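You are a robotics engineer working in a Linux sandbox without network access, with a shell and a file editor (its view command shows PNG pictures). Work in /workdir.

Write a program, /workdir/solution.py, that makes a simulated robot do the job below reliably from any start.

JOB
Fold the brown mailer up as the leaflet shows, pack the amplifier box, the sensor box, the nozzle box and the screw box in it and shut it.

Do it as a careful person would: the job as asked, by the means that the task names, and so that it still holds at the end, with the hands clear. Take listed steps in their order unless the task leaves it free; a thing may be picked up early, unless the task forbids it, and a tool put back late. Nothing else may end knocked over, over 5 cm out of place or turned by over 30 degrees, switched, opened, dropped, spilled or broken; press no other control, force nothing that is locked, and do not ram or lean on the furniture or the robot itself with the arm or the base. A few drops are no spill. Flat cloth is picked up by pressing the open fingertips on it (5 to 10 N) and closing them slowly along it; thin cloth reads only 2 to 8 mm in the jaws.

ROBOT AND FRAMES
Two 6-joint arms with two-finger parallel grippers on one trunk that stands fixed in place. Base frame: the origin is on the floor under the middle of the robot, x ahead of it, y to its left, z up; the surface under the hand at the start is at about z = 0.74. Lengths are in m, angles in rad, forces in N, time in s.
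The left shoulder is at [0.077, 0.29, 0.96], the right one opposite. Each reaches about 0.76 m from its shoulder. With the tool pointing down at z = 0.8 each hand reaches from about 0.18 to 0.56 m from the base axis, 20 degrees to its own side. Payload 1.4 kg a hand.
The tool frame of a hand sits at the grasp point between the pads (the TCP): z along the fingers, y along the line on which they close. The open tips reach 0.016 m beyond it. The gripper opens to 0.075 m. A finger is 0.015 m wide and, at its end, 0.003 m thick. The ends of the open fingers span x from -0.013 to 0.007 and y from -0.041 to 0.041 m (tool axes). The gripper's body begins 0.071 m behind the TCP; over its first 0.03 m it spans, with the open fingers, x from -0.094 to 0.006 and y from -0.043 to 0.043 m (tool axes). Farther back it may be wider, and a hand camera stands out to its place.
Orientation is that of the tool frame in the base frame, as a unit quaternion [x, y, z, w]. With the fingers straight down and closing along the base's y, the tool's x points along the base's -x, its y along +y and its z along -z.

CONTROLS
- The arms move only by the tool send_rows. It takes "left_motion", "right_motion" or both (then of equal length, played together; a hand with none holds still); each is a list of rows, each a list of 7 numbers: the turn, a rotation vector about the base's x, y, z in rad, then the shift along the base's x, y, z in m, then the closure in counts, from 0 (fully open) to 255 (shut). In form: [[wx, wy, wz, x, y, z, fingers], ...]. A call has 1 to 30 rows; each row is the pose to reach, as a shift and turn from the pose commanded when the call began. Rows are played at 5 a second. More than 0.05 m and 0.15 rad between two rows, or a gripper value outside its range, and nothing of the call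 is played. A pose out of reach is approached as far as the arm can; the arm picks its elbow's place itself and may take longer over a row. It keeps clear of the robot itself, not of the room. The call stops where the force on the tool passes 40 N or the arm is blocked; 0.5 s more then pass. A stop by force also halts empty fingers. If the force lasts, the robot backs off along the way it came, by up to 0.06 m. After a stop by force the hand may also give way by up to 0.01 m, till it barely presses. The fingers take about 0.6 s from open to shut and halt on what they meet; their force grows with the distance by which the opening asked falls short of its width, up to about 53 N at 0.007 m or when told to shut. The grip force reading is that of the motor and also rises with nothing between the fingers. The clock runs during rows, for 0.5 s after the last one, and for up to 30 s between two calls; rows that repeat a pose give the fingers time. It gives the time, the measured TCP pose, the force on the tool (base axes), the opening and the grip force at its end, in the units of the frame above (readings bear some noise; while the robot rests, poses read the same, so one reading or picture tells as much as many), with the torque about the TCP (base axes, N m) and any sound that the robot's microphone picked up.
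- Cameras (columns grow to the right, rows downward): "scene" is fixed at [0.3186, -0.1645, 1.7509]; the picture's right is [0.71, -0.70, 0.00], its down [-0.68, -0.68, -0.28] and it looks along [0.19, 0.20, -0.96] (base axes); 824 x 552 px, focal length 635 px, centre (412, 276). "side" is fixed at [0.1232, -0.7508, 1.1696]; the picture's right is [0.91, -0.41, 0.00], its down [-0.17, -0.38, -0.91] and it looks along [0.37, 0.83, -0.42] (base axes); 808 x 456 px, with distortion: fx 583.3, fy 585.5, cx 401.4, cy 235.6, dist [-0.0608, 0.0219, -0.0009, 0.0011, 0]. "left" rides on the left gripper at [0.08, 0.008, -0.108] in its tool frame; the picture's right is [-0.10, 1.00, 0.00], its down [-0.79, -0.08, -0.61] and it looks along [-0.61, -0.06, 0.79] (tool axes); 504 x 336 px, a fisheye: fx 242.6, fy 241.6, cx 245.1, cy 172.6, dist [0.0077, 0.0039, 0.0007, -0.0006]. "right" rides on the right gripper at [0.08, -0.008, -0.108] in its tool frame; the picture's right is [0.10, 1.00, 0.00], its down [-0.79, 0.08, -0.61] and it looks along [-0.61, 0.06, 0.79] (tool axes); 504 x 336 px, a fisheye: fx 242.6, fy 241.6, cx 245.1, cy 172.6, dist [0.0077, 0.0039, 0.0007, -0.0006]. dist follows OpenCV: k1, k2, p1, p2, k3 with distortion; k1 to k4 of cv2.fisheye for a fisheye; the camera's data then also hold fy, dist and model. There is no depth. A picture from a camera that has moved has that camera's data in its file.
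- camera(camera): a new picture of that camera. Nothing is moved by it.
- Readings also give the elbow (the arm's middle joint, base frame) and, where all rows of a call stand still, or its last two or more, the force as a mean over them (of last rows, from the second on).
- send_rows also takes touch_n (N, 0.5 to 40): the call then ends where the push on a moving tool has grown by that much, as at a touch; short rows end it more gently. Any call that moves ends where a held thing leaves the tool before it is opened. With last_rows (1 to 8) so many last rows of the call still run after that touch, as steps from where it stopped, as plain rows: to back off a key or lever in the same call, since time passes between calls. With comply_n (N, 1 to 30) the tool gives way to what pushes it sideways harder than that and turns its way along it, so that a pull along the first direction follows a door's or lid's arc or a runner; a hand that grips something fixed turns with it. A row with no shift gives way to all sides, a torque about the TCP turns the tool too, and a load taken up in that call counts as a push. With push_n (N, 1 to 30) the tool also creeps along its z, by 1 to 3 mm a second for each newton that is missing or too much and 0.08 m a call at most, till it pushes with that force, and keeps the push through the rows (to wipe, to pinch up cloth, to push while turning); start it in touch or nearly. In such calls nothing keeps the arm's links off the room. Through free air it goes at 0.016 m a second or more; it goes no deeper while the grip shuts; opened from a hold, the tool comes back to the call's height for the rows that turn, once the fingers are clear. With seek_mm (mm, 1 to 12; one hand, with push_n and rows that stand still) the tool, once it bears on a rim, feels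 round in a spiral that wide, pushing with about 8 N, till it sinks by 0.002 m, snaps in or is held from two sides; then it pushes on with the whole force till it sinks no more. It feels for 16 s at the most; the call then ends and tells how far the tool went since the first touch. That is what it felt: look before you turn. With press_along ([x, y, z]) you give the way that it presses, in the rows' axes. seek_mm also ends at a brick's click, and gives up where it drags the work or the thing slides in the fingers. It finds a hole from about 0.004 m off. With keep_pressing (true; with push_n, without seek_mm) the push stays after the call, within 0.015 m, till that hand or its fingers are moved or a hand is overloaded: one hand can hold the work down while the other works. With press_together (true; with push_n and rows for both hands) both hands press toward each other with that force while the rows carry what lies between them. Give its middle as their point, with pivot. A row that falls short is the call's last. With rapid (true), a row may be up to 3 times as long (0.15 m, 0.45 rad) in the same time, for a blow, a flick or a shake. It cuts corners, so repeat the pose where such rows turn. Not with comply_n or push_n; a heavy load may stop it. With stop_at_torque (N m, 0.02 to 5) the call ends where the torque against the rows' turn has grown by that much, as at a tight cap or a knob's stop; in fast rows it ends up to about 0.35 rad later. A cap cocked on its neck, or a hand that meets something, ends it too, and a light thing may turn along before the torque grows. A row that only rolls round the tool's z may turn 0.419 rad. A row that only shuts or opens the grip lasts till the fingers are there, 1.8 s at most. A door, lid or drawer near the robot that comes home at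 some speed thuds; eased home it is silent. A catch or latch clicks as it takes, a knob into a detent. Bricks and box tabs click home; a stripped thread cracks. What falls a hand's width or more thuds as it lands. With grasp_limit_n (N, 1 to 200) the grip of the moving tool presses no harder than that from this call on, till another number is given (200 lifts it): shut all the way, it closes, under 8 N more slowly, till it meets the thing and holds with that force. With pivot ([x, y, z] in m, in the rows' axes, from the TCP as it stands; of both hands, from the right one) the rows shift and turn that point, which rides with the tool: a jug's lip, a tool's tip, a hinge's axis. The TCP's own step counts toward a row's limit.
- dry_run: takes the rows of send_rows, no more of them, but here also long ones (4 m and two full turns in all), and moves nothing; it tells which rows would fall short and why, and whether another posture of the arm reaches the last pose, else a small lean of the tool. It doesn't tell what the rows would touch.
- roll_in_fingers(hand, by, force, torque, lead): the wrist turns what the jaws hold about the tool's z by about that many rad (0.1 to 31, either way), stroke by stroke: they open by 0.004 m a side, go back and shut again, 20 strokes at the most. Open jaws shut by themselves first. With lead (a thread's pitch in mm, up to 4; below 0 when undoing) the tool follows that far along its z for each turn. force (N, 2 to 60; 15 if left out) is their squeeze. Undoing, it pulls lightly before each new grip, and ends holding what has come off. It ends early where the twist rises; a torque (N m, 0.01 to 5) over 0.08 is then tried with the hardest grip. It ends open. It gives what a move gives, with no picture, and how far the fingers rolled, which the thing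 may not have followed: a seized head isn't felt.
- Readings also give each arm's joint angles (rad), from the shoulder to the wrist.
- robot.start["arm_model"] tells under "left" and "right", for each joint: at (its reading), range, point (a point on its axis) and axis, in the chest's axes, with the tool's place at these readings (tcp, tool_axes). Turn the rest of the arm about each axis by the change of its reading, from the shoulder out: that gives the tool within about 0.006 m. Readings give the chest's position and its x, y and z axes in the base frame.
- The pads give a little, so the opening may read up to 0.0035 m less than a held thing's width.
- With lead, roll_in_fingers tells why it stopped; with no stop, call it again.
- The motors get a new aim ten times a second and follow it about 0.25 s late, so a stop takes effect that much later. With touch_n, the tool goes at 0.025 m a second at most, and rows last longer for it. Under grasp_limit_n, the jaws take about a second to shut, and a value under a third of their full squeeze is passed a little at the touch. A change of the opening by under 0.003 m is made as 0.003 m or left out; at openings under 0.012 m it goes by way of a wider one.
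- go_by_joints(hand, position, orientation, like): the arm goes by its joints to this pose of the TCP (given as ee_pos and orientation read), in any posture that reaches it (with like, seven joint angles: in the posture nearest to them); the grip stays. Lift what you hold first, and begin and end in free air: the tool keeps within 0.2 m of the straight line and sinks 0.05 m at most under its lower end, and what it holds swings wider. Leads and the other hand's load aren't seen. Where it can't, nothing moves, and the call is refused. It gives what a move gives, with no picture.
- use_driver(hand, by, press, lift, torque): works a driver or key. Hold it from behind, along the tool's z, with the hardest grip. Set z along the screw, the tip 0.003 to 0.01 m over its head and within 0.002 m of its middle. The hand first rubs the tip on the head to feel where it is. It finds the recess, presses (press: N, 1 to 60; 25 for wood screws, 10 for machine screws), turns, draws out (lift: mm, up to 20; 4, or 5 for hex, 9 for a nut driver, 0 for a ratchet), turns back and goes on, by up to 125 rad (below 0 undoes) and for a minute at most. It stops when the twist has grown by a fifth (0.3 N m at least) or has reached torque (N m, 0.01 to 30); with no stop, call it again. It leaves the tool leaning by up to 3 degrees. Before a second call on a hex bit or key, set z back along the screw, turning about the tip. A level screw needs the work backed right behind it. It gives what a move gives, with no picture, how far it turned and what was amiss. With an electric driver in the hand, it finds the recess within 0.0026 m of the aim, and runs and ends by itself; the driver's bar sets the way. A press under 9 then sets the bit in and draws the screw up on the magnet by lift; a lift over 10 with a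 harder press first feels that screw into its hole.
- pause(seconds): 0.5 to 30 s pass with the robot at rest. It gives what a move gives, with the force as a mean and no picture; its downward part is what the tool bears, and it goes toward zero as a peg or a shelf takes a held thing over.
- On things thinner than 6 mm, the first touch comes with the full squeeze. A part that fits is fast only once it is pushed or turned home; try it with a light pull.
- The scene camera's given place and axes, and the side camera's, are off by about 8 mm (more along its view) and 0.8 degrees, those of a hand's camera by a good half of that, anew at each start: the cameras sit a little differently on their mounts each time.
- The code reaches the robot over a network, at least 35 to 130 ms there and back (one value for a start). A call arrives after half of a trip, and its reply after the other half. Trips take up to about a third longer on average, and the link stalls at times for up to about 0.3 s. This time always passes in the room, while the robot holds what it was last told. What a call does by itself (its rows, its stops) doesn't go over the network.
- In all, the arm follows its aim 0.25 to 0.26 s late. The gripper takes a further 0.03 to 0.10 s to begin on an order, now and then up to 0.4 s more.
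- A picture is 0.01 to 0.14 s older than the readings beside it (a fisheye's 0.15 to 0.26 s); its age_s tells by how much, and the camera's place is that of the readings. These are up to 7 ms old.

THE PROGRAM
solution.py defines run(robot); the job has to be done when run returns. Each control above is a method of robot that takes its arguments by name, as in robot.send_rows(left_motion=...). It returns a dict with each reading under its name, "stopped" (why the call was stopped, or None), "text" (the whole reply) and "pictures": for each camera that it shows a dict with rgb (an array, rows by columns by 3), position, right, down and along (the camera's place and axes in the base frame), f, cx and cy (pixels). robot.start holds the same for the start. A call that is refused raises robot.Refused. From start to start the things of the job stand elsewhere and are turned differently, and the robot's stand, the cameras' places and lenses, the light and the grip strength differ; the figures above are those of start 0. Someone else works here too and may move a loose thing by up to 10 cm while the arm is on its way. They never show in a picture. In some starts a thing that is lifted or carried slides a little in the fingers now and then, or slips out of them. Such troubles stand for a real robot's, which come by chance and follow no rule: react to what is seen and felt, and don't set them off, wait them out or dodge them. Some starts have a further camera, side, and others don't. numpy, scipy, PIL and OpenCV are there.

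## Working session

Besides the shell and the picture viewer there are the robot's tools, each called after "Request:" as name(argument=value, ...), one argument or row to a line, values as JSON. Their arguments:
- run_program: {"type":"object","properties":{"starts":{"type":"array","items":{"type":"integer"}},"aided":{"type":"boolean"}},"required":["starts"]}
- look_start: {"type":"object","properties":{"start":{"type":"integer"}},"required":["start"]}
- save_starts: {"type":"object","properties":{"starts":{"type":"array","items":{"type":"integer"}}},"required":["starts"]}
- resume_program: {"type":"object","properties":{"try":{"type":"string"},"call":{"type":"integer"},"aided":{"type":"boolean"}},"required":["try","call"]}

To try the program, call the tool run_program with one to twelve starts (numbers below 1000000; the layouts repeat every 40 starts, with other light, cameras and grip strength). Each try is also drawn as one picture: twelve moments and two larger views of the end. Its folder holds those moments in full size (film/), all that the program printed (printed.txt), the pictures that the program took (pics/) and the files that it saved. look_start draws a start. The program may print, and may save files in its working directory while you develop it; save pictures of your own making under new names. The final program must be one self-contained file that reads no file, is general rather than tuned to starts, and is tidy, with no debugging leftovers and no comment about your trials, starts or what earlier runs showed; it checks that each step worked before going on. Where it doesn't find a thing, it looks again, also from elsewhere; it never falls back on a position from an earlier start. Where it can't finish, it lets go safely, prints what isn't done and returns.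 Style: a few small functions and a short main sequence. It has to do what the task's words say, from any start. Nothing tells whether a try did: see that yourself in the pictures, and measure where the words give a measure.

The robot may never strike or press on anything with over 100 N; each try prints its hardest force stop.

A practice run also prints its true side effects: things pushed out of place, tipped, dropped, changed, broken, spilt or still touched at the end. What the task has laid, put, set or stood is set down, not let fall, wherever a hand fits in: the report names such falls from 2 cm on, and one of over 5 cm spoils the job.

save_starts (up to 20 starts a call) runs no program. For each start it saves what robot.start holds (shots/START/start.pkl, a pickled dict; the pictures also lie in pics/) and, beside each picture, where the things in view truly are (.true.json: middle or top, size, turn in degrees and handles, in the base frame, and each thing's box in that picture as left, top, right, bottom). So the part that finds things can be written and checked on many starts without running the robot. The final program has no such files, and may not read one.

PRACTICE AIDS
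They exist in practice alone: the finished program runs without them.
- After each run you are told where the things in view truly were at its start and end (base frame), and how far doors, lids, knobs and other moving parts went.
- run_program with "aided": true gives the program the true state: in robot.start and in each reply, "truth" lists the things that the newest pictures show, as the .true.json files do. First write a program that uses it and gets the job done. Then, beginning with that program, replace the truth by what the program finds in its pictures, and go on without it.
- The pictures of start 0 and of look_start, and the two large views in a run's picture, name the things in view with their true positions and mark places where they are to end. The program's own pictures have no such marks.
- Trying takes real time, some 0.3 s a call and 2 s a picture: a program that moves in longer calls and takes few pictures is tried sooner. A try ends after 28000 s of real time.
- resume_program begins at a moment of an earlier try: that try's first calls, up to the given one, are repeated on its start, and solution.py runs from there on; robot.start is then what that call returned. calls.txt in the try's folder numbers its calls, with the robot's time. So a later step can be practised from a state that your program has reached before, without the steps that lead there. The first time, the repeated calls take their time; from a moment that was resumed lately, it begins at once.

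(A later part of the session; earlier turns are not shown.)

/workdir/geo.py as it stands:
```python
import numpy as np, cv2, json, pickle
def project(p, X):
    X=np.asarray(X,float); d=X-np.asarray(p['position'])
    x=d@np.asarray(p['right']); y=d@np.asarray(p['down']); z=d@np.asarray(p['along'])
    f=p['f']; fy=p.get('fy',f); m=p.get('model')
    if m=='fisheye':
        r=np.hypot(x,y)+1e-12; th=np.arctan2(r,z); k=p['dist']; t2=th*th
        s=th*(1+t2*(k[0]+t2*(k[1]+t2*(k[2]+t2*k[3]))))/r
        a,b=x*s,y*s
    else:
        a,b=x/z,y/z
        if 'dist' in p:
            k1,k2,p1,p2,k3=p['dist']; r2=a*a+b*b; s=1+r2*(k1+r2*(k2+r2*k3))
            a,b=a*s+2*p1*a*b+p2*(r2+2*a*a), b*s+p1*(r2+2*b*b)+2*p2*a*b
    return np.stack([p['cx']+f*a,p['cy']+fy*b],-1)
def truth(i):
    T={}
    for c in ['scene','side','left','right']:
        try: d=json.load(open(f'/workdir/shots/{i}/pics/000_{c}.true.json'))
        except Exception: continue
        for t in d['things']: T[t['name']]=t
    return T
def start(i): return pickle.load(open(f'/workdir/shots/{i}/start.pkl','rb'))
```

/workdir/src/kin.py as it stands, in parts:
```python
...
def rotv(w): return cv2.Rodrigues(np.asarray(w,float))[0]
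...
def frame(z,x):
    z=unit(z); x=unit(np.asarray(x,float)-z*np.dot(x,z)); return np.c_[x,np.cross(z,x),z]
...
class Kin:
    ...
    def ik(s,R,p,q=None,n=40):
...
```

```bash
cd /workdir; cat > t.py <<'E'
from cal0 import *
from PIL import Image
log=pickle.load(open('log8.pkl','rb'))
rows=[]
for h in('left','right'):
    out=[]
    for shut in(0,1):
        es=[e for e in log if e['cam']==h and (e['r'][h+'_gripper_width']<.01)==shut]
        m=np.mean([e['pic']['rgb'] for e in es],0); m=(np.clip(m/150,0,1)**.7*255).astype(np.uint8)
        k=3; m=cv2.resize(m,None,fx=k,fy=k,interpolation=cv2.INTER_CUBIC)
        e=es[0]; Rt=Rot.from_quat(e['r'][h+'_orientation']).as_matrix(); pt=np.array(e['r'][h+'_ee_pos']); w=e['r'][h+'_gripper_width']/2
        for s in(-1,1):
            for X,c in(([.007,s*w,.016],(255,0,0)),([-.008,s*w,.016],(0,255,0)),([0,s*w,0],(0,0,255)),([.006,s*w,-.03],(255,255,0)),([.006,s*w,-.071],(255,0,255)),([.006,s*(w+.02),-.071],(255,0,255)),([-.094,s*w,-.071],(0,255,255))):
                a=project(e['pic'],pt+Rt@X)*k; cv2.circle(m,tuple(a.astype(int)),2,c,-1)
        out.append(m[100*k:336*k,50*k:440*k] if not shut else m[100*k:336*k,150*k:350*k])
    rows.append(np.hstack(out))
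Image.fromarray(np.vstack(rows)).resize((1328,1062)).save('v/a.png')
# close-up poses
S=start(8); K=Kin(S['arm_model']['left']); down=frame([0,0,-1],[-1,0,0])
for t in(60,70,80):
  for az in(-90,-70):
    for yaw in np.arange(-3,3.1,.75):
        a=np.radians(az); R=rotv(np.array([np.sin(a),-np.cos(a),0])*np.radians(t))@rotv([0,0,yaw])@down
        q,e=K.ik(R,np.array([.38,.1,.84]))
        if e<1e-3 and (R@[-.61,0,.79])[2]>-.35: print(t,az,yaw,(R@[-.61,0,.79]).round(2),R[:,2].round(2),R[:,0].round(2),q.round(1))
E
python3 t.py
```

```text
60 -90 -2.25 [-0.38 -0.92  0.02] [ 0.   -0.87 -0.5 ] [ 0.63  0.39 -0.67] [ 0.2  0.3  2.3  0.1  0.6 -1.8]
60 -90 -1.5 [ 0.04 -0.99  0.13] [ 0.   -0.87 -0.5 ] [-0.07  0.5  -0.86] [ 0.2  0.4  2.2  0.2  0.6 -1.1]
60 -90 -0.75 [ 0.45 -0.89 -0.03] [ 0.   -0.87 -0.5 ] [-0.73  0.34 -0.59] [ 0.2  0.5  2.   0.3  0.6 -0.4]
60 -70 -2.25 [-0.2  -0.97 -0.12] [ 0.3  -0.81 -0.5 ] [ 0.72  0.54 -0.45] [ 0.4  0.2  2.7 -0.6  0.8 -1.6]
60 -70 -1.5 [ 0.18 -0.98  0.11] [ 0.3  -0.81 -0.5 ] [ 0.09  0.55 -0.83] [ 0.3  0.2  2.5 -0.5  0.8 -0.8]
60 -70 -0.75 [ 0.59 -0.8   0.08] [ 0.3  -0.81 -0.5 ] [-0.58  0.26 -0.77] [ 0.3  0.3  2.4 -0.4  0.8 -0.2]
60 -70 0.0 [ 0.81 -0.54 -0.21] [ 0.3  -0.81 -0.5 ] [-0.94 -0.16 -0.3 ] [ 0.2  0.4  2.4 -0.4  0.7  0.5]
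70 -90 -2.25 [-0.38 -0.9   0.18] [ 0.   -0.94 -0.34] [ 0.63  0.27 -0.73] [ 0.2  0.4  2.4 -0.1  0.4 -1.7]
70 -90 -1.5 [ 0.04 -0.95  0.3 ] [ 0.   -0.94 -0.34] [-0.07  0.34 -0.94] [ 0.2  0.4  2.2 -0.   0.4 -1. ]
70 -90 -0.75 [ 0.45 -0.88  0.12] [ 0.   -0.94 -0.34] [-0.73  0.23 -0.64] [ 0.2  0.6  2.1  0.1  0.4 -0.3]
70 -90 0.0 [ 0.61 -0.74 -0.27] [ 0.   -0.94 -0.34] [-1. -0. -0.] [0.1 0.7 2.  0.1 0.4 0.3]
70 -70 -2.25 [-0.2  -0.98  0.03] [ 0.32 -0.88 -0.34] [ 0.74  0.46 -0.49] [ 0.3  0.4  2.7 -1.   0.7 -1.4]
70 -70 -1.5 [ 0.17 -0.94  0.28] [ 0.32 -0.88 -0.34] [ 0.15  0.4  -0.9 ] [ 0.3  0.3  2.6 -0.8  0.7 -0.7]
70 -70 -0.75 [ 0.58 -0.78  0.24] [ 0.32 -0.88 -0.34] [-0.53  0.13 -0.84] [ 0.2  0.4  2.5 -0.7  0.6 -0. ]
70 -70 0.0 [ 0.82 -0.57 -0.07] [ 0.32 -0.88 -0.34] [-0.92 -0.21 -0.32] [ 0.1  0.5  2.5 -0.7  0.6  0.7]
80 -90 -2.25 [-0.38 -0.86  0.33] [ 0.   -0.98 -0.17] [ 0.63  0.14 -0.77] [ 0.1  0.5  2.5 -0.5  0.2 -1.6]
80 -90 -1.5 [ 0.04 -0.88  0.46] [ 0.   -0.98 -0.17] [-0.07  0.17 -0.98] [ 0.1  0.5  2.3 -0.4  0.2 -0.8]
80 -90 -0.75 [ 0.45 -0.85  0.27] [ 0.   -0.98 -0.17] [-0.73  0.12 -0.67] [ 0.1  0.6  2.2 -0.3  0.2 -0.2]
80 -90 0.0 [ 0.61 -0.78 -0.14] [ 0.   -0.98 -0.17] [-1. -0. -0.] [ 0.1  0.8  2.1 -0.2  0.2  0.5]
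80 -70 -1.5 [ 0.14 -0.88  0.44] [ 0.34 -0.93 -0.17] [ 0.2   0.25 -0.95] [ 0.2  0.6  2.7 -1.4  0.6 -0.5]
80 -70 -0.75 [ 0.56 -0.72  0.4 ] [ 0.34 -0.93 -0.17] [-0.48 -0.01 -0.88] [ 0.2  0.6  2.6 -1.3  0.5  0.2]
80 -70 0.0 [ 0.82 -0.57  0.07] [ 0.34 -0.93 -0.17] [-0.9  -0.27 -0.34] [ 0.1  0.7  2.5 -1.3  0.5  0.9]
```

View /workdir/v/a.png

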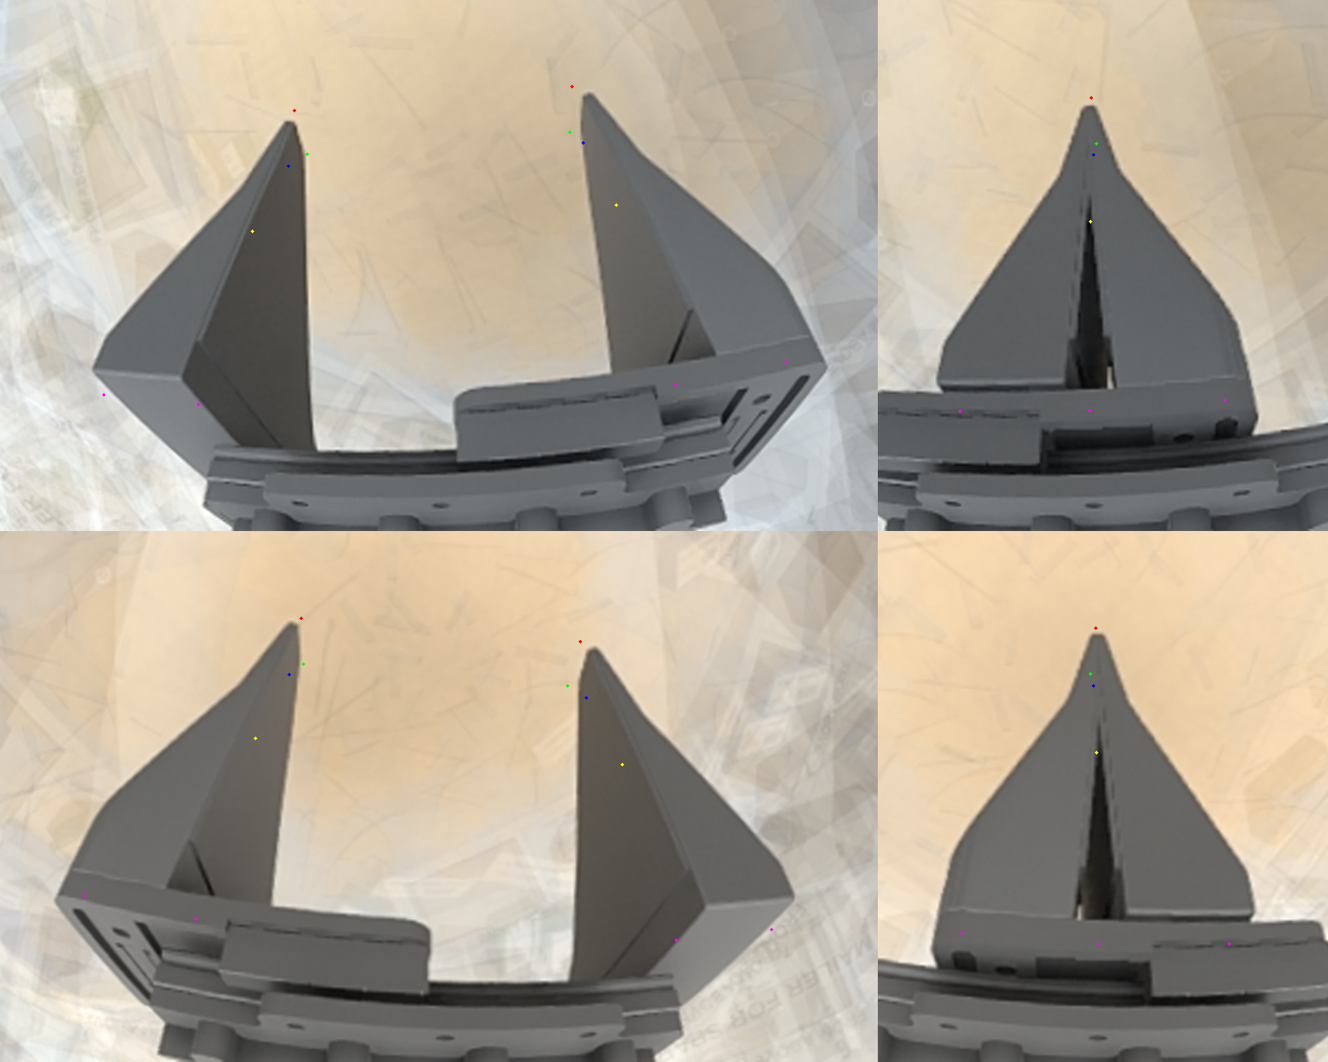

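```bash
cd /workdir; cat > src/a_math.py <<'E'
"""Fold a roll-end mailer with two arms, pack four small boxes in it and shut it.

Poses are 4x4 matrices. A hand's pose is that of the point between its fingertips.
The mailer's frame lies under the middle of its floor: u toward the lid, v to the left, z up.
"""
import cv2
import numpy as np
from scipy.ndimage import map_coordinates
from scipy.optimize import least_squares
from scipy.spatial.transform import Rotation

TABLE = 0.74
CARD = 0.0027
TIP = 0.016
MM = 0.001
OPEN, SHUT = 0.075, 0.0
SIDES = {"left": 1, "right": -1}


class Failed(Exception):
    """A step could not be done."""


# ---------------------------------------------------------------- geometry

def unit(v):
    return np.asarray(v, float) / np.linalg.norm(v)


def turn(w):
    return cv2.Rodrigues(np.asarray(w, float))[0]


def turn_of(R):
    return Rotation.from_matrix(R).as_rotvec()


def pose(R=np.eye(3), p=(0, 0, 0)):
    T = np.eye(4)
    T[:3, :3], T[:3, 3] = R, p
    return T


def inverse(T):
    return pose(T[:3, :3].T, -T[:3, :3].T @ T[:3, 3])


def apply(T, points):
    return np.asarray(points, float) @ T[:3, :3].T + T[:3, 3]


def shifted(T, by):
    return pose(T[:3, :3], T[:3, 3] + by)


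def flat(x, y, yaw):
    """The pose of a thing that lies on the table."""
    return pose(turn([0, 0, yaw]), [x, y, TABLE])


def yaw_of(T):
    return np.arctan2(T[1, 0], T[0, 0])


def wrap(angle, period=2 * np.pi):
    return (angle + period / 2) % period - period / 2


def about(point, axis, angle):
    R = turn(unit(axis) * angle)
    return pose(R, point - R @ np.asarray(point, float))


def between(A, B, t):
    R = turn(t * turn_of(B[:3, :3] @ A[:3, :3].T)) @ A[:3, :3]
    return pose(R, A[:3, 3] + t * (B[:3, 3] - A[:3, 3]))


def gap(A, B):
    """Distance and angle between two poses."""
    return np.linalg.norm(B[:3, 3] - A[:3, 3]), np.linalg.norm(turn_of(B[:3, :3] @ A[:3, :3].T))


def square(R):
    u, _, v = np.linalg.svd(np.asarray(R, float))
    return u @ v


def attitude(yaw=0, lean=0, toward=0):
    """Fingers down with the camera on the robot's side, turned by yaw, then leant so that
    they point toward the given bearing. All in degrees."""
    yaw, lean, toward = np.radians([yaw, lean, toward])
    down = np.diag([-1.0, 1, -1])
    return turn(lean * np.array([np.sin(toward), -np.cos(toward), 0])) @ turn([0, 0, yaw]) @ down


E
cat > src/b_arm.py <<'E'
# ---------------------------------------------------------------- arms

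JOINTS = [0, 1, 3, 4, 5, 6]
TO_TIP = pose(p=[0, 0, TIP])


class Arm:
    """One arm: its kinematics, what is known of its errors, and what it was last told."""

    def __init__(self, name, start):
        model, chest = start["arm_model"][name], np.array(start["chest position"])
        self.name, self.side = name, SIDES[name]
        self.home = np.array(model["at"])[JOINTS]
        self.limits = np.array(model["range"])[JOINTS]
        self.points = np.array(model["point"])[JOINTS] + chest
        self.axes = np.array([unit(model["axis"][j]) for j in JOINTS])
        self.tool = pose(square(np.transpose(model["tool_axes"])), model["tcp"] + chest) @ TO_TIP
        self.offset, self.base = np.zeros(6), np.zeros(3)
        self.friction, self.sag = np.radians([0.2, 0.78, 0.45, 0.4, 0.45, 0.35]), np.zeros(6)
        self.lead, self.lens = np.zeros(6), None
        self.read(start)
        self.opening = self.width
        self.rebase()

    def read(self, reply):
        n = self.name
        self.reading = pose(Rotation.from_quat(reply[n + "_orientation"]).as_matrix(),
                            reply[n + "_ee_pos"]) @ TO_TIP
        self.joints = np.array(reply[n + "_joint angles"])[JOINTS]
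        self.width = reply[n + "_gripper_width"]
        self.force = np.array(reply.get(n + "_mean force", reply[n + "_force"]))

    def rebase(self):
        """Take the place where the arm is for the one it was told to go to."""
        self.aim, self.lead = self.reading, np.zeros(6)
        self.goal_joints = self.joints + self.offset
        self.goal = self.true_pose()

    def chain(self, q):
        """The tips' pose, and each joint's axis and a point on it."""
        R, t, axes, points = np.eye(3), np.zeros(3), [], []
        for axis, point, angle in zip(self.axes, self.points, q - self.home):
            axes.append(R @ axis)
            points.append(R @ point + t)
            r = turn(axis * angle)
            t, R = t + R @ (point - r @ point), R @ r
        return pose(R, t) @ self.tool, np.array(axes), np.array(points)

    def forward(self, q):
        return shifted(self.chain(q)[0], self.base)

    def true_pose(self):
        return self.forward(self.joints + self.offset)

    def solve(self, T, q=None, margin=0.02):
        """Joint angles for a true pose, and by how much they miss it."""
        q = self.goal_joints if q is None else q
        low, high = (self.limits + self.offset[:, None] + [margin, -margin]).T
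        for _ in range(40):
            now, axes, points = self.chain(q)
            error = np.r_[T[:3, 3] - self.base - now[:3, 3],
                          0.1 * turn_of(T[:3, :3] @ now[:3, :3].T)]
            if np.linalg.norm(error) < 5e-5:
                break
            J = np.r_[np.cross(axes, now[:3, 3] - points).T, 0.1 * axes.T]
            for _ in range(2):
                step = J.T @ np.linalg.solve(J @ J.T + 2e-5 * np.eye(6), error)
                J = J * ~(((q <= low) & (step < 0)) | ((q >= high) & (step > 0)))
            new = np.clip(q + step * min(1, 0.4 / (np.abs(step).max() + 1e-9)), low, high)
            if np.abs(new - q).max() < 1e-4:
                break
            q = new
        return q, np.linalg.norm(error)

    def order(self, q):
        """The pose to command so that the joints come to q, each led by its friction."""
        self.lead = np.clip(self.lead + 3 * (q - self.goal_joints), -self.friction, self.friction)
        self.goal_joints = q
        told = q - self.offset + self.lead + self.sag
        return self.chain(np.clip(told, *(self.limits + [0.004, -0.004]).T))[0]


def row_between(start, T, opening):
    shift = (T @ inverse(TO_TIP))[:3, 3] - (start @ inverse(TO_TIP))[:3, 3]
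    counts = np.clip(255 * (1 - opening / OPEN), 0, 255)
    return [*map(float, turn_of(T[:3, :3] @ start[:3, :3].T)), *map(float, shift), float(counts)]


class Hands:
    """Moves both arms along paths of true poses."""

    def __init__(self, robot):
        self.robot = robot
        self.left, self.right = (Arm(name, robot.start) for name in SIDES)
        self.both = self.left, self.right
        self.heard = ""

    def other(self, arm):
        return self.right if arm is self.left else self.left

    def take(self, reply):
        for arm in self.both:
            arm.read(reply)
        self.heard += reply["text"]
        return reply

    def picture(self, name):
        return self.robot.camera(camera=name)["pictures"][name]

    def jump(self, arm, T):
        """Go to a pose by the joints; this also makes the commanded pose known."""
        q, _ = arm.solve(T)
        aim = arm.order(q)
        tcp = aim @ inverse(TO_TIP)
        like = np.insert(q - arm.offset, 2, 0)
        reply = self.take(self.robot.go_by_joints(
            hand=arm.name, position=tcp[:3, 3].tolist(), like=like.tolist(),
            orientation=Rotation.from_matrix(tcp[:3, :3]).as_quat().tolist()))
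        arm.aim, arm.goal = aim, T
        return reply

    def move(self, paths, speed=0.12, spin=0.55, **options):
        """paths maps arms to lists of waypoints: a pose, an opening, or (pose, opening).
        The arms pass their waypoints together. Returns why they were stopped, if they were."""
        steps = {arm: [] for arm in paths}
        last = {arm: (arm.goal, arm.opening) for arm in paths}
        for i in range(max(map(len, paths.values()))):
            ahead, count = {}, 1
            for arm, path in paths.items():
                ahead[arm] = waypoint(path[i], *last[arm]) if i < len(path) else last[arm]
                distance, angle = gap(last[arm][0], ahead[arm][0])
                count = max(count, 5 * distance / speed, 5 * angle / spin,
                            abs(last[arm][1] - ahead[arm][1]) / 0.02)
            count = int(np.ceil(count - 1e-6))
            for arm, (T, opening) in ahead.items():
                A, before = last[arm]
                steps[arm] += [(between(A, T, k / count), before + (opening - before) * k / count)
                               for k in range(1, count + 1)]
            last = ahead
        return self.play(steps, **options)

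    def play(self, steps, **options):
        rows = {arm: [] for arm in steps}
        previous = {arm: (arm.aim, arm.opening) for arm in steps}
        for i in range(len(next(iter(steps.values())))):
            now = {}
            for arm in steps:
                arm.goal, opening = steps[arm][i]
                now[arm] = arm.order(arm.solve(arm.goal)[0]), opening
            parts = max(int(np.ceil(max(d / 0.042, a / 0.14, 1e-6)))
                        for d, a in (gap(previous[arm][0], now[arm][0]) for arm in steps))
            for arm in steps:
                rows[arm] += [(between(previous[arm][0], now[arm][0], k / parts), now[arm][1])
                              for k in range(1, parts + 1)]
            previous = now
        for first in range(0, len(next(iter(rows.values()))), 30):
            batch = {arm: rows[arm][first:first + 30] for arm in rows}
            reply = self.take(self.robot.send_rows(**options, **{
                arm.name + "_motion": [row_between(arm.aim, *row) for row in batch[arm]]
                for arm in batch}))
            for arm in batch:
                arm.aim, arm.opening = batch[arm][-1]
            if reply["stopped"]:
                for arm in batch:
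                    arm.rebase()
                return reply["stopped"]
        return None


def waypoint(item, T, opening):
    if isinstance(item, tuple):
        return item
    return (T, item) if np.isscalar(item) else (item, opening)


E
cat > src/c_vision.py <<'E'
# ---------------------------------------------------------------- cameras

class View:
    """A picture with its camera's lens and pose."""

    def __init__(self, data, T=None):
        self.data, self.rgb = data, data["rgb"]
        self.given = pose(square(np.c_[data["right"], data["down"], data["along"]]), data["position"])
        self.T = self.given if T is None else T
        colour = self.rgb.astype(np.float32) + 8
        self.grey = cv2.GaussianBlur(colour.mean(2), (0, 0), 0.6)
        self.brown = cv2.GaussianBlur((colour[..., 0] - colour[..., 2]) / colour.sum(2), (0, 0), 0.7)

    def project(self, points, T=None):
        x, y, z = np.moveaxis(apply(inverse(self.T if T is None else T), points), -1, 0)
        d = self.data
        if d.get("model") == "fisheye":
            r = np.hypot(x, y) + 1e-12
            angle = np.arctan2(r, z)
            scale = angle * np.polyval(np.r_[d["dist"][::-1], 1], angle ** 2) / r
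            a, b = x * scale, y * scale
        else:
            a, b = x / np.maximum(z, 0.01), y / np.maximum(z, 0.01)
            if "dist" in d:
                k1, k2, p1, p2, k3 = d["dist"]
                r2 = np.minimum(a * a + b * b, 2)
                scale = np.polyval([k3, k2, k1, 1], r2)
                a, b = (a * scale + 2 * p1 * a * b + p2 * (r2 + 2 * a * a),
                        b * scale + p1 * (r2 + 2 * b * b) + 2 * p2 * a * b)
        return np.stack([d["cx"] + d["f"] * a, d["cy"] + d.get("fy", d["f"]) * b], -1)

    def inside(self, pixels, border=3):
        height, width = self.grey.shape
        return ((pixels > border) & (pixels < [width - border, height - border])).all(-1)

    def sample(self, image, pixels):
        return map_coordinates(image, [pixels[..., 1] - 0.5, pixels[..., 0] - 0.5], order=1, mode="nearest")

    def plan(self, image, xs, ys, z=TABLE):
        """The picture as seen from straight above, on a level plane: rows are x, columns y."""
        x, y = np.meshgrid(xs, ys, indexing="ij")
        pixels = (self.project(np.stack([x, y, np.full_like(x, z)], -1)) - 0.5).astype(np.float32)
        return cv2.remap(image, pixels[..., 0], pixels[..., 1], cv2.INTER_LINEAR)


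def nudge(T, x):
    return pose(turn(x[:3]) @ T[:3, :3], T[:3, 3] + x[3:])


# ---------------------------------------------------------------- the flat blank

HALF_OUTLINE = MM * np.array([
    (-101.5, 0), (-104, 6.5), (-111.7, 9.5), (-111.7, 90), (-110, 90), (-108, 116), (-94, 140.5),
    (-61, 140.5), (-57, 136), (-57, 91.5), (-55.3, 91.5), (-55.3, 152.5), (-51.5, 153),
    (-48.8, 214.5), (-37, 214.5), (-37, 217.5), (-21, 217.5), (-21, 214.5), (21, 214.5),
    (21, 217.5), (37, 217.5), (37, 214.5), (48.8, 214.5), (51.5, 153), (55.3, 152.5),
    (55.3, 91.5), (57, 91.5), (57, 136), (61, 140.5), (94, 140.5), (108, 116), (110, 90),
    (112, 90), (112, 83), (114.5, 83), (117, 94), (122, 104), (131, 114), (143, 123), (159, 132),
    (194, 132), (209.5, 84.5), (217, 83), (217, 78.5), (250, 78.5), (263.5, 73), (270, 58), (270, 0)])
OUTLINE = np.r_[HALF_OUTLINE, HALF_OUTLINE[-2:0:-1] * [1, -1]]


def within(polygon, point):
    """How far a point lies inside a polygon; below zero outside."""
    return cv2.pointPolygonTest(np.float32(polygon / MM), tuple(map(float, point / MM)), True) * MM


def rim_points(polygon, step=0.004):
    """Points along a polygon's longer sides, with their outward normals."""
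    found = []
    for a, b in zip(polygon, np.roll(polygon, -1, 0)):
        length, along = np.linalg.norm(b - a), unit(b - a)
        normal = np.array([-along[1], along[0]])
        if length > 0.012:
            found += [np.r_[a + along * t, normal] for t in np.arange(0.003, length - 0.002, step)]
    found = np.array([f for f in found if within(polygon, f[:2] + 0.006 * f[2:]) < -0.003])
    return found[:, :2], found[:, 2:]


RIM, RIM_NORMALS = rim_points(OUTLINE)


def rim_hits(view, camera, reach):
    """Where brown ends near the blank's outline, for a camera pose in the blank's frame."""
    facing = ((camera[:2, 3] - RIM) * RIM_NORMALS).sum(1) > 0
    points = np.c_[RIM, np.where(facing, 0.0005, CARD)]
    pixels = view.project(points, camera)
    out = np.c_[RIM_NORMALS, np.zeros(len(RIM))] * MM
    along = view.project(points + np.cross(out, [0, 0, 1]), camera) - pixels
    normals = along[:, ::-1] * [1, -1] / np.linalg.norm(along, axis=1)[:, None]
    normals *= np.sign((normals * (view.project(points + out, camera) - pixels)).sum(1))[:, None]
    offsets = np.arange(-reach - 2, reach + 2.01, 0.25)
    line = pixels[:, None] + normals[:, None] * offsets[None, :, None]
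    brown, grey = view.sample(view.brown, line), view.sample(view.grey, line)
    fall = (brown[:, :-16] - brown[:, 16:] > 0.07) & (grey[:, 16:] > 0.6 * grey[:, :-16])
    slope = (brown[:, 5:-11] - brown[:, 11:-5]) * fall
    good = (slope.max(1) > 0) & view.inside(pixels)
    hits = pixels + normals * offsets[slope.argmax(1) + 8][:, None]
    return points[good], hits[good], normals[good]


def fit_outline(view, camera, place, size, reaches):
    """Fit the numbers x so that the outline, seen from place(camera, x), lies on the picture's.
    Returns the camera's pose in the blank's frame and how many points agree."""
    for reach in reaches:
        points, hits, normals = rim_hits(view, camera, reach)
        if len(points) < 30:
            return camera, 0
        fit = least_squares(lambda x: ((view.project(points, place(camera, x)) - hits) * normals).sum(1),
                            np.zeros(size), loss="cauchy", f_scale=max(0.5, reach / 5), x_scale="jac")
        camera = place(camera, fit.x)
    return camera, int((np.abs(fit.fun) < 1).sum())


def slide(camera, x):
    return pose(turn([0, 0, x[2]]), [x[0], x[1], 0]) @ camera


def find_blank(view):
    """The flat blank's pose in a picture from above, or None."""
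    cell, half = 0.004, 72
    xs, ys = np.arange(-0.15, 1.0, cell), np.arange(-0.7, 0.7, cell)
    bright = view.grey > 0.45 * np.median(view.grey[view.grey > np.percentile(view.grey, 50)])
    brown = view.plan(np.clip((view.brown - 0.09) / 0.05, -1, 1).astype(np.float32) * bright, xs, ys)
    best = -np.inf, None
    for yaw in np.radians(np.arange(0, 360, 4)):
        shape = np.zeros((2 * half + 1,) * 2, np.float32)
        corners = OUTLINE @ turn([0, 0, yaw])[:2, :2].T / cell + half
        cv2.fillPoly(shape, [np.int32(np.round(corners[:, ::-1]))], 1)
        shape = 2 * shape - cv2.dilate(shape, np.ones((13, 13)))
        _, score, _, (j, i) = cv2.minMaxLoc(cv2.matchTemplate(brown, shape, cv2.TM_CCORR))
        if score > best[0]:
            best = score, flat(xs[i + half], ys[j + half], yaw)
    camera, agree = fit_outline(view, inverse(best[1]) @ view.T, slide, 3, (10, 6, 4))
    return view.T @ inverse(camera) if agree > 60 else None


E
cat > src/d_calib.py <<'E'
# ---------------------------------------------------------------- calibration

APEX = np.array([0.0045, 0.0014, 0.0])
LOOKS = [(0, 0, 0, 30, 40), (50, 35, -60, 0, 90), (-40, 30, -120, 20, 100), (-75, 45, -90, -10, 60),
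         (-30, 40, -20, -30, -20), (40, 25, 30, -20, -40), (85, 15, -90, 10, -10), (0, 40, -70, 50, -30),
         (-55, 10, 60, -10, 110), (20, 20, 150, 0, 130)]


def rest_pose(arm):
    return pose(attitude(), [0.24, 0.44 * arm.side, 0.95])


def park(hands, *arms):
    """Lift the hands and take them aside, out of the cameras' way."""
    arms = arms or hands.both
    hands.move({arm: [shifted(arm.goal, [0, 0, max(0.0, 0.92 - arm.goal[2, 3])]), rest_pose(arm)]
                for arm in arms}, speed=0.2)


def find_apex(views, guess):
    """The pixel of a fingertip's point, which stays dark in all of a hand's pictures."""
    grey = np.median([v.grey for v in views], 0)
    column, row = np.int32(guess)
    patch = cv2.resize(grey[row - 16:row + 20, column - 16:column + 16], None, fx=8, fy=8,
                       interpolation=cv2.INTER_CUBIC)
    dark = patch < (np.percentile(patch, 4) + np.percentile(patch, 70)) / 2
    _, labels, stats, _ = cv2.connectedComponentsWithStats(np.uint8(dark))
    rows, columns = np.nonzero(labels == 1 + stats[1:, cv2.CC_STAT_AREA].argmax())
    top = rows < rows.min() + 12
    return np.array([column - 16 + (columns[top].mean() + 0.5) / 8, row - 16 + rows.min() / 8])


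def fit_lens(views, nominal):
    """The hand camera's true pose on the hand, from where it sees the open fingertips."""
    tips = np.array([APEX * [1, s, 1] + [0, s * OPEN / 2, 0] for s in (-1, 1)])
    seen = np.array([find_apex(views, p) for p in views[0].project(tips, nominal)])
    fit = least_squares(lambda x: np.r_[(views[0].project(tips, nudge(nominal, x)) - seen).ravel() / 0.3,
                                        x[:3] / 0.004, x[3:] / 0.003], np.zeros(6))
    return nudge(nominal, fit.x)


def look_poses(arm, blank):
    """Varied poses from which the hand's camera sees the blank."""
    for yaw, lean, toward, dx, dy in LOOKS:
        place = [min(blank[0, 3], 0.44) + dx * MM, blank[1, 3] + dy * MM * arm.side, TABLE + 0.09]
        T = pose(attitude(yaw * arm.side, lean, toward * arm.side), place)
        if arm.solve(T, arm.home, margin=0.08)[1] < MM:
            yield T


def survey(hands, arm, blank):
    """Look at the blank from many postures. Returns the joints and camera pose for each."""
    views, shots, lags = [], [], []
    friction, arm.friction = arm.friction, np.zeros(6)
    for T in look_poses(arm, blank):
        before = arm.goal_joints
        try:
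            hands.jump(arm, T)
        except hands.robot.Refused:
            arm.goal_joints = before
            continue
        view = View(hands.picture(arm.name))
        views.append(view)
        lags.append(arm.goal_joints - arm.offset - arm.joints)
        nominal = inverse(arm.reading) @ view.given
        guess = inverse(blank) @ view.given
        if shots:
            guess = inverse(blank) @ drift @ view.given
        camera, agree = fit_outline(view, guess, slide, 3, (30, 18))
        camera, agree = fit_outline(view, camera, nudge, 6, (14, 8, 4, 3, 2))
        if agree > 90:
            shots.append((arm.joints, camera))
            drift = blank @ camera @ inverse(view.given)
    if len(shots) < 4:
        raise Failed(f"the {arm.name} camera did not see the blank often enough")
    arm.friction = 0.9 * (friction + 2 * np.median(np.abs(lags), 0)) / 3
    arm.lens = fit_lens(views, nominal)
    return shots


def fit_arms(arms, shots, blank):
    """Fit both arms' joint offsets and the blank's pose to the surveys."""
    def residuals(x):
        place = flat(*x[:3])
        out = [(x[:3] - start) / [0.02, 0.02, 0.05]]
        for arm, e in zip(arms, x[3:].reshape(2, -1)):
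            out += [e[:6] / 0.025, e[6:9] / 0.002, e[9:12] / 0.005, e[12:] / 0.0007]
            for joints, camera in shots[arm]:
                seen = place @ camera @ inverse(arm.lens) @ pose(turn(e[9:12]), e[12:])
                told = shifted(arm.chain(joints + e[:6])[0], e[6:9])
                out += [(seen[:3, 3] - told[:3, 3]) / 0.0011, turn_of(seen[:3, :3] @ told[:3, :3].T) / 0.006]
        return np.concatenate(out)

    start = np.r_[blank[:2, 3], yaw_of(blank)]
    x = least_squares(residuals, np.r_[start, np.zeros(30)], loss="soft_l1", f_scale=1.5).x
    for arm, e in zip(arms, x[3:].reshape(2, -1)):
        arm.goal_joints = arm.goal_joints - arm.offset + e[:6]
        arm.offset, arm.base = e[:6], e[6:9]
        arm.lens = inverse(pose(turn(e[9:12]), e[12:])) @ arm.lens
        arm.goal = arm.forward(arm.goal_joints)
    return flat(*x[:3])


def calibrate(hands):
    """Use the blank as a target to correct the arms and the scene camera.
    Returns the blank's pose and the scene camera's."""
    for arm in hands.both:
        hands.jump(arm, rest_pose(arm))
    scene = View(hands.picture("scene"))
    blank = find_blank(scene)
    if blank is None:
        raise Failed("the blank was not found")
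    shots = {}
    for arm in hands.both:
        shots[arm] = survey(hands, arm, blank)
        hands.jump(arm, rest_pose(arm))
    true_blank = fit_arms(hands.both, shots, blank)
    camera, _ = fit_outline(scene, inverse(blank) @ scene.T, nudge, 6, (4, 3, 2))
    return true_blank, true_blank @ camera


E
cat > src/dev.py <<'E'
# ---- dev only
import pickle, base64, zlib
np.set_printoptions(precision=1, suppress=True, linewidth=200)
class Spy:
    def __init__(s, robot, n=0):
        s.r, s.n, s.start, s.Refused, s.T, s.log, s.last = robot, n, robot.start, robot.Refused, {}, [], robot.start
        s.note(robot.start)
    def note(s, r):
        for t in r.get('truth', []): s.T[t['name'].replace('brown mailer ', '')] = dict(t, n=s.n)
    def __getattr__(s, k):
        def f(**a):
            s.n += 1
            r = getattr(s.r, k)(**a); s.note(r)
            if 'left_force' in r: s.last = r
            if r.get('stopped'): print('  STOP', s.n, k, r['stopped'])
            odd = [l for l in r['text'].split('\n') if k != 'camera' and not l.startswith(('left_', 'right_', 'chest', 'time_s', 'left joints', 'right joints'))]
            if odd: print('  TXT', s.n, odd)
            return r
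        return f
SHORT = {'front wall':'F','back wall':'B','lid':'lid','tuck flap':'flap'}
for _s in ('left','right'):
    for _a,_b in (('front ear','fe'),('back ear','be'),('outer wall','o'),('wall top','t'),('inner wall','i'),('lid wing','w')): SHORT[_s+' '+_a]=_s[0].upper()+_b
def true_mailer(spy):
    b = spy.T['brown mailer']; return flat(*b['centre'][:2], np.radians(b['yaw'] + 90))
def report(H, label='', M=None, arms=()):
    spy = H.robot; b = spy.T.get('brown mailer')
    s = ' '.join(f"{SHORT[k]}={t['now']:.0f}" + ('' if t['n'] == spy.n else '?') for k, t in spy.T.items() if k in SHORT and abs(t['now']) > .6)
    print(f'[{spy.n}] {label}:', s, '|', b and (b['centre'], b['yaw'] + 90, b['tilt']))
    for a in arms:
        print('     ', a.name, 'tip', apply(inverse(M), a.true_pose()[:3, 3]) / MM, 'goal', apply(inverse(M), a.goal[:3, 3]) / MM, 'F', a.force @ M[:3, :3], 'w %.1f' % (a.width / MM), 'rot %.1f' % np.degrees(gap(a.goal, a.true_pose())[1]))
def snap(H, *names):
    for n in names: H.picture(n)
def save(H, name, **extra):
    d = dict(n=H.robot.n, arms=[a.__dict__ for a in H.both], extra=extra, T=H.robot.T)
    pickle.dump(d, open(f'ck_{name}.pkl', 'wb')); print('checkpoint', name, H.robot.n)
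def load(robot):
    d = pickle.loads(zlib.decompress(base64.b64decode(CKPT)))
    H = Hands.__new__(Hands); H.robot = Spy(robot, d['n']); H.heard = ''; H.robot.T = d['T']
    H.both = tuple(Arm.__new__(Arm) for _ in range(2)); H.left, H.right = H.both
    for a, x in zip(H.both, d['arms']): a.__dict__.update(x)
    return H, d['extra']
E
cat > mk.py <<'E'
# usage: mk.py exp.py [checkpoint.pkl]
import sys,glob,base64,zlib,pickle
s=''.join(open(f).read() for f in sorted(glob.glob('/workdir/src/[a-z]_*.py')))
open('/workdir/lib.py','w').write(s+open('/workdir/src/dev.py').read())
if len(sys.argv)>1:
    s+=open('/workdir/src/dev.py').read()
    if len(sys.argv)>2:
        b=open(sys.argv[2],'rb').read(); s+=f"CKPT={base64.b64encode(zlib.compress(b))!r}\n"; print('resume at call',pickle.loads(b)['n'])
    s+=open(sys.argv[1]).read(); compile(s,'s','exec'); open('/workdir/solution.py','w').write(s)
E
python3 mk.py; cat > t.py <<'E'
from lib import *
import geo,time
for i in range(30):
    S=geo.start(i); T=geo.truth(i)['brown mailer']; t=time.time(); B=find_blank(View(S['pictures']['scene']))
    print(i, None if B is None else ((B[:2,3]-T['centre'][:2])/MM, round(np.degrees(wrap(yaw_of(B)-np.radians(T['yaw']+90))),1)), end='; ')
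print(time.time()-t)
S=geo.start(8); a=Arm('left',S); print(len(list(look_poses(a,flat(.4,0,0)))),len(list(look_poses(a,flat(.48,-.12,0)))))
E
python3 t.py
```

```text
0 (array([ -8.8, -22.3]), np.float64(0.2)); 1 None; 2 (array([ 1.3, -9.2]), np.float64(-0.3)); 3 (array([-6.1,  6.9]), np.float64(0.3)); 4 (array([ 2.5, 17.8]), np.float64(-0.5)); 5 (array([-10. ,   2.5]), np.float64(-0.7)); 6 (array([-12.3,  16.5]), np.float64(0.0)); 7 (array([ 4.9, -1.1]), np.float64(-0.6)); 8 (array([ -9.2, -18.8]), np.float64(-1.6)); 9 (array([  2.3, -17.8]), np.float64(0.8)); 10 (array([-23.9, -10.2]), np.float64(0.3)); 11 (array([10.1,  4. ]), np.float64(1.0)); 12 (array([-43.2,  14.1]), np.float64(-0.5)); 13 (array([13.5,  8.8]), np.float64(-0.2)); 14 (array([-9. ,  2.9]), np.float64(-0.6)); 15 (array([  9.6, -11.9]), np.float64(0.0)); 16 (array([ 4.6, 17. ]), np.float64(-0.6)); 17 (array([-6.3, -1.9]), np.float64(0.3)); 18 (array([  3.6, -22. ]), np.float64(0.3)); 19 None; 20 (array([3.7, 6.8]), np.float64(-0.5)); 21 (array([-12.1,  14.9]), np.float64(0.2)); 22 (array([10.1, -8. ]), np.float64(1.0)); 23 (array([16.1,  3.2]), np.float64(-1.1)); 24 (array([ 8.3, 10.4]), np.float64(-0.7)); 25 (array([  4.9, -10.2]), np.float64(-0.0)); 26 (array([4.8, 4.4]), np.float64(0.3)); 27 (array([-20.4,   1.9]), np.float64(0.4)); 28 None; 29 (array([-10.1,  -8.4]), np.float64(-0.7)); 0.31794261932373047
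8 4
```

```bash
cd /workdir; python3 - <<'E'
s=open('src/d_calib.py').read()
s=s.replace('''        place = [min(blank[0, 3], 0.44) + dx * MM, blank[1, 3] + dy * MM * arm.side, TABLE + 0.09]
        T = pose(attitude(yaw * arm.side, lean, toward * arm.side), place)
        if arm.solve(T, arm.home, margin=0.08)[1] < MM:
            yield T
''','''        place = [min(blank[0, 3], 0.44) + dx * MM, blank[1, 3] + dy * MM * arm.side, TABLE + 0.09]
        for back in np.arange(0, 0.13, 0.02):
            T = pose(attitude(yaw * arm.side, lean, toward * arm.side),
                     place + back * np.array([-0.5, arm.side, 0]))
            if arm.solve(T, arm.home, margin=0.08)[1] < MM:
                yield T
                break
''')
open('src/d_calib.py','w').write(s)
E
cat > exp.py <<'E'
def run(robot):
    H=Hands(Spy(robot)); L,R=H.both
    M,cam=calibrate(H); Mt=true_mailer(H.robot)
    print('blank err',(M[:3,3]-Mt[:3,3])/MM,np.degrees(yaw_of(M)-yaw_of(Mt)))
    for a in H.both: print(np.degrees(a.offset),a.base/MM,np.degrees(a.friction)*10,a.lens[:3,3]/MM)
    save(H,'cal',M=M,cam=cam)
    P=lambda u,v,z,*att: M@pose(attitude(*att),MM*np.array([u,v,z]))
    # close-ups
    H.jump(L,pose(attitude(-86,60,-90),[.39,.10,.83]))
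    for g in (OPEN,SHUT):
        H.move({R:[g]})
        for yaw in (0,90,-90):
            try: H.jump(R,pose(attitude(yaw),[.39,-.03 if yaw!=90 else -.06,.85]))
            except robot.Refused as e: print(e); continue
            snap(H,'left'); pickle.dump((L.true_pose()@L.lens,R.true_pose()),open(f'cu{H.robot.n}.pkl','wb'))
    H.jump(L,rest_pose(L))
    H.jump(R,P(0,-20,40))
    for z in (20,10,5,0,-5,-10,-15,-20,-10,0,10):
        H.move({R:[P(0,-20,z)]},speed=.05); report(H,f'z{z}',M,[R])
    for v in (-10,0,-3,-6,-20):
        H.move({R:[P(0,v,10)]},speed=.05); report(H,f'v{v}',M,[R])
E
python3 mk.py exp.py
```

```text
(no output)
```

Request:
run_program(
  starts=[8],
  aided=true,
)

```text
start 8: the program ran to its end; ended at 70 s after 78 calls; force stops 0; side effects: none; picture: runs/006_start8/film.png
truly, at the start (base frame, m): brown mailer middle [0.401, 0.007, 0.741], turned -88.0 degrees; amplifier box middle [0.462, 0.265, 0.749], turned 133.0 degrees; brown mailer inside top [0.405, 0.007, 0.743], turned -88.0 degrees; sensor box middle [0.324, 0.325, 0.749], turned 123.0 degrees; nozzle box middle [0.532, -0.334, 0.749], turned -128.0 degrees; screw box middle [0.513, -0.239, 0.749], turned -66.0 degrees; brown mailer left front ear middle [0.315, 0.118, 0.741], turned to -0.0 degrees (shut 90.0, open 0.0); brown mailer left wall top middle [0.396, 0.162, 0.741], turned to 0.0 degrees (shut 90.0, open 0.0); brown mailer left inner wall middle [0.395, 0.194, 0.741], turned to 0.0 degrees (shut 90.0, open 0.0); brown mailer left outer wall middle [0.397, 0.13, 0.741], turned to -0.0 degrees (shut 90.0, open 0.0); brown mailer front wall middle [0.318, 0.005, 0.741], turned to 0.0 degrees (shut 90.0, open 0.0); brown mailer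 left back ear middle [0.479, 0.123, 0.741], turned to 0.0 degrees (shut 90.0, open 0.0); brown mailer back wall middle [0.484, 0.01, 0.741], turned to -0.0 degrees (shut 90.0, open 0.0); blue t-shirt middle [0.478, -0.602, 0.73], its own corners (two of the hem, then the upper outer ends) [[0.555, -0.418, 0.722], [0.627, -0.493, 0.722], [0.454, -0.602, 0.733], [0.508, -0.618, 0.729]], the middle of its top edge [0.684, -0.715, 0.732], 29% lying open; brown mailer right front ear middle [0.322, -0.109, 0.741], turned to -0.0 degrees (shut 90.0, open 0.0); brown mailer left lid wing middle [0.562, 0.115, 0.741], turned to 0.0 degrees (shut 90.0, open 0.0)
truly, at the end (base frame, m): brown mailer middle [0.401, 0.007, 0.741], turned -88.0 degrees; amplifier box middle [0.462, 0.265, 0.749], turned 133.0 degrees; brown mailer inside top [0.405, 0.007, 0.743], turned -88.0 degrees; sensor box middle [0.324, 0.325, 0.749], turned 123.0 degrees; nozzle box middle [0.532, -0.334, 0.749], turned -128.0 degrees; screw box middle [0.513, -0.239, 0.749], turned -66.0 degrees; brown mailer front wall middle [0.318, 0.005, 0.742], turned to 0.0 degrees (shut 90.0, open 0.0); brown mailer back wall middle [0.484, 0.01, 0.742], turned to 0.0 degrees (shut 90.0, open 0.0); brown mailer right outer wall middle [0.404, -0.115, 0.742], turned to 0.0 degrees (shut 90.0, open 0.0); brown mailer right front ear middle [0.322, -0.109, 0.742], turned to 0.0 degrees (shut 90.0, open 0.0); brown mailer right back ear middle [0.486, -0.104, 0.742], turned to 0.0 degrees (shut 90.0, open 0.0); brown mailer right wall top middle [0.405, -0.148, 0.742], turned to -0.0 degrees (shut 90.0, open 0.0); brown mailer left outer wall middle [0.397, 0.13, 0.742], turned to 0.0 degrees (shut 90.0, open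 0.0); brown mailer left front ear middle [0.316, 0.118, 0.742], turned to 0.0 degrees (shut 90.0, open 0.0); brown mailer left back ear middle [0.479, 0.123, 0.742], turned to 0.0 degrees (shut 90.0, open 0.0); brown mailer right inner wall middle [0.406, -0.179, 0.742], turned to -0.0 degrees (shut 90.0, open 0.0)
truly, parts that move: brown mailer left front ear turns from 90 (shut) to 0 (open) degrees: -0 at the start, -0 to -0 on the way, 0 at the end; brown mailer left wall top turns from 90 (shut) to 0 (open) degrees: 0 at the start, 0 to 0 on the way, -0 at the end; brown mailer left inner wall turns from 90 (shut) to 0 (open) degrees: 0 at the start, 0 to 0 on the way, 0 at the end; brown mailer left outer wall turns from 90 (shut) to 0 (open) degrees: -0 at the start, -0 to -0 on the way, 0 at the end; brown mailer front wall turns from 90 (shut) to 0 (open) degrees: 0 at the start, 0 to 0 on the way, 0 at the end; brown mailer left back ear turns from 90 (shut) to 0 (open) degrees: 0 at the start, 0 to 0 on the way, 0 at the end; brown mailer back wall turns from 90 (shut) to 0 (open) degrees: -0 at the start, -0 to -0 on the way, 0 at the end; brown mailer right front ear turns from 90 (shut) to 0 (open) degrees: -0 at the start, -0 to -0 on the way, 0 at the end
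blank err [-3.   2.8  0. ] 0.4103341574893724
[-1.2  0.8 -0.2  1.6 -1.4 -0.4] [ 0.5  1.6 -0.7] [1.2 8.1 5.4 4.3 4.7 3. ] [  77.9    6.9 -121. ]
[ 1.2  0.3  0.1 -0.8  1.  -1.8] [-0.6 -1.9 -0.2] [1.9 7.6 5.3 3.5 4.5 3.2] [  77.4   -7.9 -119.6]
checkpoint cal 45
[63] z20:  | ([0.401, 0.007, 0.741], 2.0, 0)
      right tip [ -1.5 -20.5  20.8] goal [  0. -20.  20.] F [1.3 0.3 1.8] w 0.0 rot 0.3
[64] z10:  | ([0.401, 0.007, 0.741], 2.0, 0)
      right tip [ -3.2 -22.1   7.6] goal [  0. -20.  10.] F [-8.2 -5.8  0.7] w 0.0 rot 0.6
[65] z5:  | ([0.401, 0.007, 0.741], 2.0, 0)
      right tip [ -2.2 -21.4   5.1] goal [  0. -20.   5.] F [-0.7 -1.6  2.8] w 0.0 rot 0.4
[66] z0:  | ([0.401, 0.007, 0.741], 2.0, 0)
      right tip [ -2.3 -21.4   0.1] goal [  0. -20.   0.] F [-3.4 -3.6  3.4] w 0.0 rot 0.5
[67] z-5:  | ([0.401, 0.007, 0.741], 2.0, 0)
      right tip [ -2.1 -21.3   0.1] goal [  0. -20.  -5.] F [-1.1 -2.2  3.6] w 0.0 rot 0.4
[68] z-10:  | ([0.401, 0.007, 0.741], 2.0, 0)
      right tip [ -2.1 -21.3   0.1] goal [  0. -20. -10.] F [-2.7 -1.6  6.6] w 0.0 rot 0.4
[69] z-15:  | ([0.401, 0.007, 0.741], 2.0, 0)
      right tip [ -2.5 -21.5  -0.8] goal [  0. -20. -15.] F [-2.4 -3.5  9.2] w 0.0 rot 0.5
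[70] z-20:  | ([0.401, 0.007, 0.741], 2.0, 0)
      right tip [ -2.  -21.3  -0.8] goal [  0. -20. -20.] F [-5.3 -3.3  9.2] w 0.0 rot 0.4
[71] z-10:  | ([0.401, 0.007, 0.741], 2.0, 0)
      right tip [ -1.9 -20.8   0.6] goal [  0. -20. -10.] F [-4.6 -2.8  1.3] w 0.0 rot 0.4
[72] z0:  | ([0.401, 0.007, 0.741], 2.0, 0)
      right tip [  0.1 -19.8   3.1] goal [  0. -20.   0.] F [-0.3  0.2 -2. ] w 0.0 rot 0.1
[73] z10:  | ([0.401, 0.007, 0.741], 2.0, 0)
      right tip [ -2.2 -21.4   5.4] goal [  0. -20.  10.] F [ 1.1 -0.7 -2.5] w 0.0 rot 0.6
[74] v-10:  | ([0.401, 0.007, 0.741], 2.0, 0)
      right tip [ 3.8 -8.2 15.1] goal [  0. -10.  10.] F [-8.1 -7.2  2. ] w 0.0 rot 0.9
[75] v0:  | ([0.401, 0.007, 0.741], 2.0, 0)
      right tip [ 0.1 -0.6  9.3] goal [ 0. -0. 10.] F [-8.8 -8.1  0.9] w 0.0 rot 0.1
[76] v-3:  | ([0.401, 0.007, 0.741], 2.0, 0)
      right tip [-0.9 -4.1  6.9] goal [ 0. -3. 10.] F [ 6.9  4.6 -0.7] w 0.0 rot 0.4
[77] v-6:  | ([0.401, 0.007, 0.741], 2.0, 0)
      right tip [-1.7 -6.   7. ] goal [ 0. -6. 10.] F [ 8.   7.3 -2.5] w 0.0 rot 0.6
[78] v-20:  | ([0.401, 0.007, 0.741], 2.0, 0)
      right tip [ -2.3 -20.8   6.6] goal [  0. -20.  10.] F [5.1 3.9 0.1] w 0.0 rot 0.8
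```

```bash
cd /workdir; sed -i 's/^CARD = .*/CARD = 0.003/' src/a_math.py; cat > t.py <<'E'
from lib import *
import glob,json
from PIL import Image
out=[]
for f in sorted(glob.glob('runs/006_start8/cu*.pkl')):
    n=int(f.split('cu')[1][:-4]); C,Tr=pickle.load(open(f,'rb')); d=json.load(open(f'runs/006_start8/pics/{n:03d}_left.json')); d['rgb']=np.array(Image.open(f'runs/006_start8/pics/{n:03d}_left.png').convert('RGB'))
    v=View(d,C); c=apply(inverse(Tr),C[:3,3]); ax=0 if abs(c[1])>abs(c[0]) else 1
    a,z=np.meshgrid(np.arange(-110,110,.4),np.arange(-150,15,.4)); X=np.zeros(a.shape+(3,)); X[...,ax]=a*MM; X[...,2]=z*MM
    op=len(out)<3
    if ax==0: X[...,1]=np.sign(c[1])*(.0375 if op else 0)
    else: X[...,0]=.005
    p=(v.project(apply(Tr,X))-.5).astype(np.float32); m=cv2.remap(d['rgb'],p[...,0],p[...,1],cv2.INTER_CUBIC); m=((m/255)**.6*255).astype(np.uint8)
    for i in range(-110,110,10):
        for j in range(-150,15,10): cv2.circle(m,(int((i+110)/.4),int((j+150)/.4)),2 if i%50==0 and j%50==0 else 1,(255,0,0) if i==0 or j==0 else (255,255,0),-1)
    out.append(m); print(n,c/MM)
out+= [out[0]*0]*(6-len(out))
Image.fromarray(np.vstack([np.hstack(out[:3]),np.hstack(out[3:])])).save('v/a.png')
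E
python3 t.py
```

```text
Traceback (most recent call last):
  File "/workdir/t.py", line 6, in <module>
    n=int(f.split('cu')[1][:-4]); C,Tr=pickle.load(open(f,'rb')); d=json.load(open(f'runs/006_start8/pics/{n:03d}_left.json')); d['rgb']=np.array(Image.open(f'runs/006_start8/pics/{n:03d}_left.png').convert('RGB'))
                                                                              ~~~~^^^^^^^^^^^^^^^^^^^^^^^^^^^^^^^^^^^^^^^^^^^
FileNotFoundError: [Errno 2] No such file or directory: 'runs/006_start8/pics/049_left.json'
```

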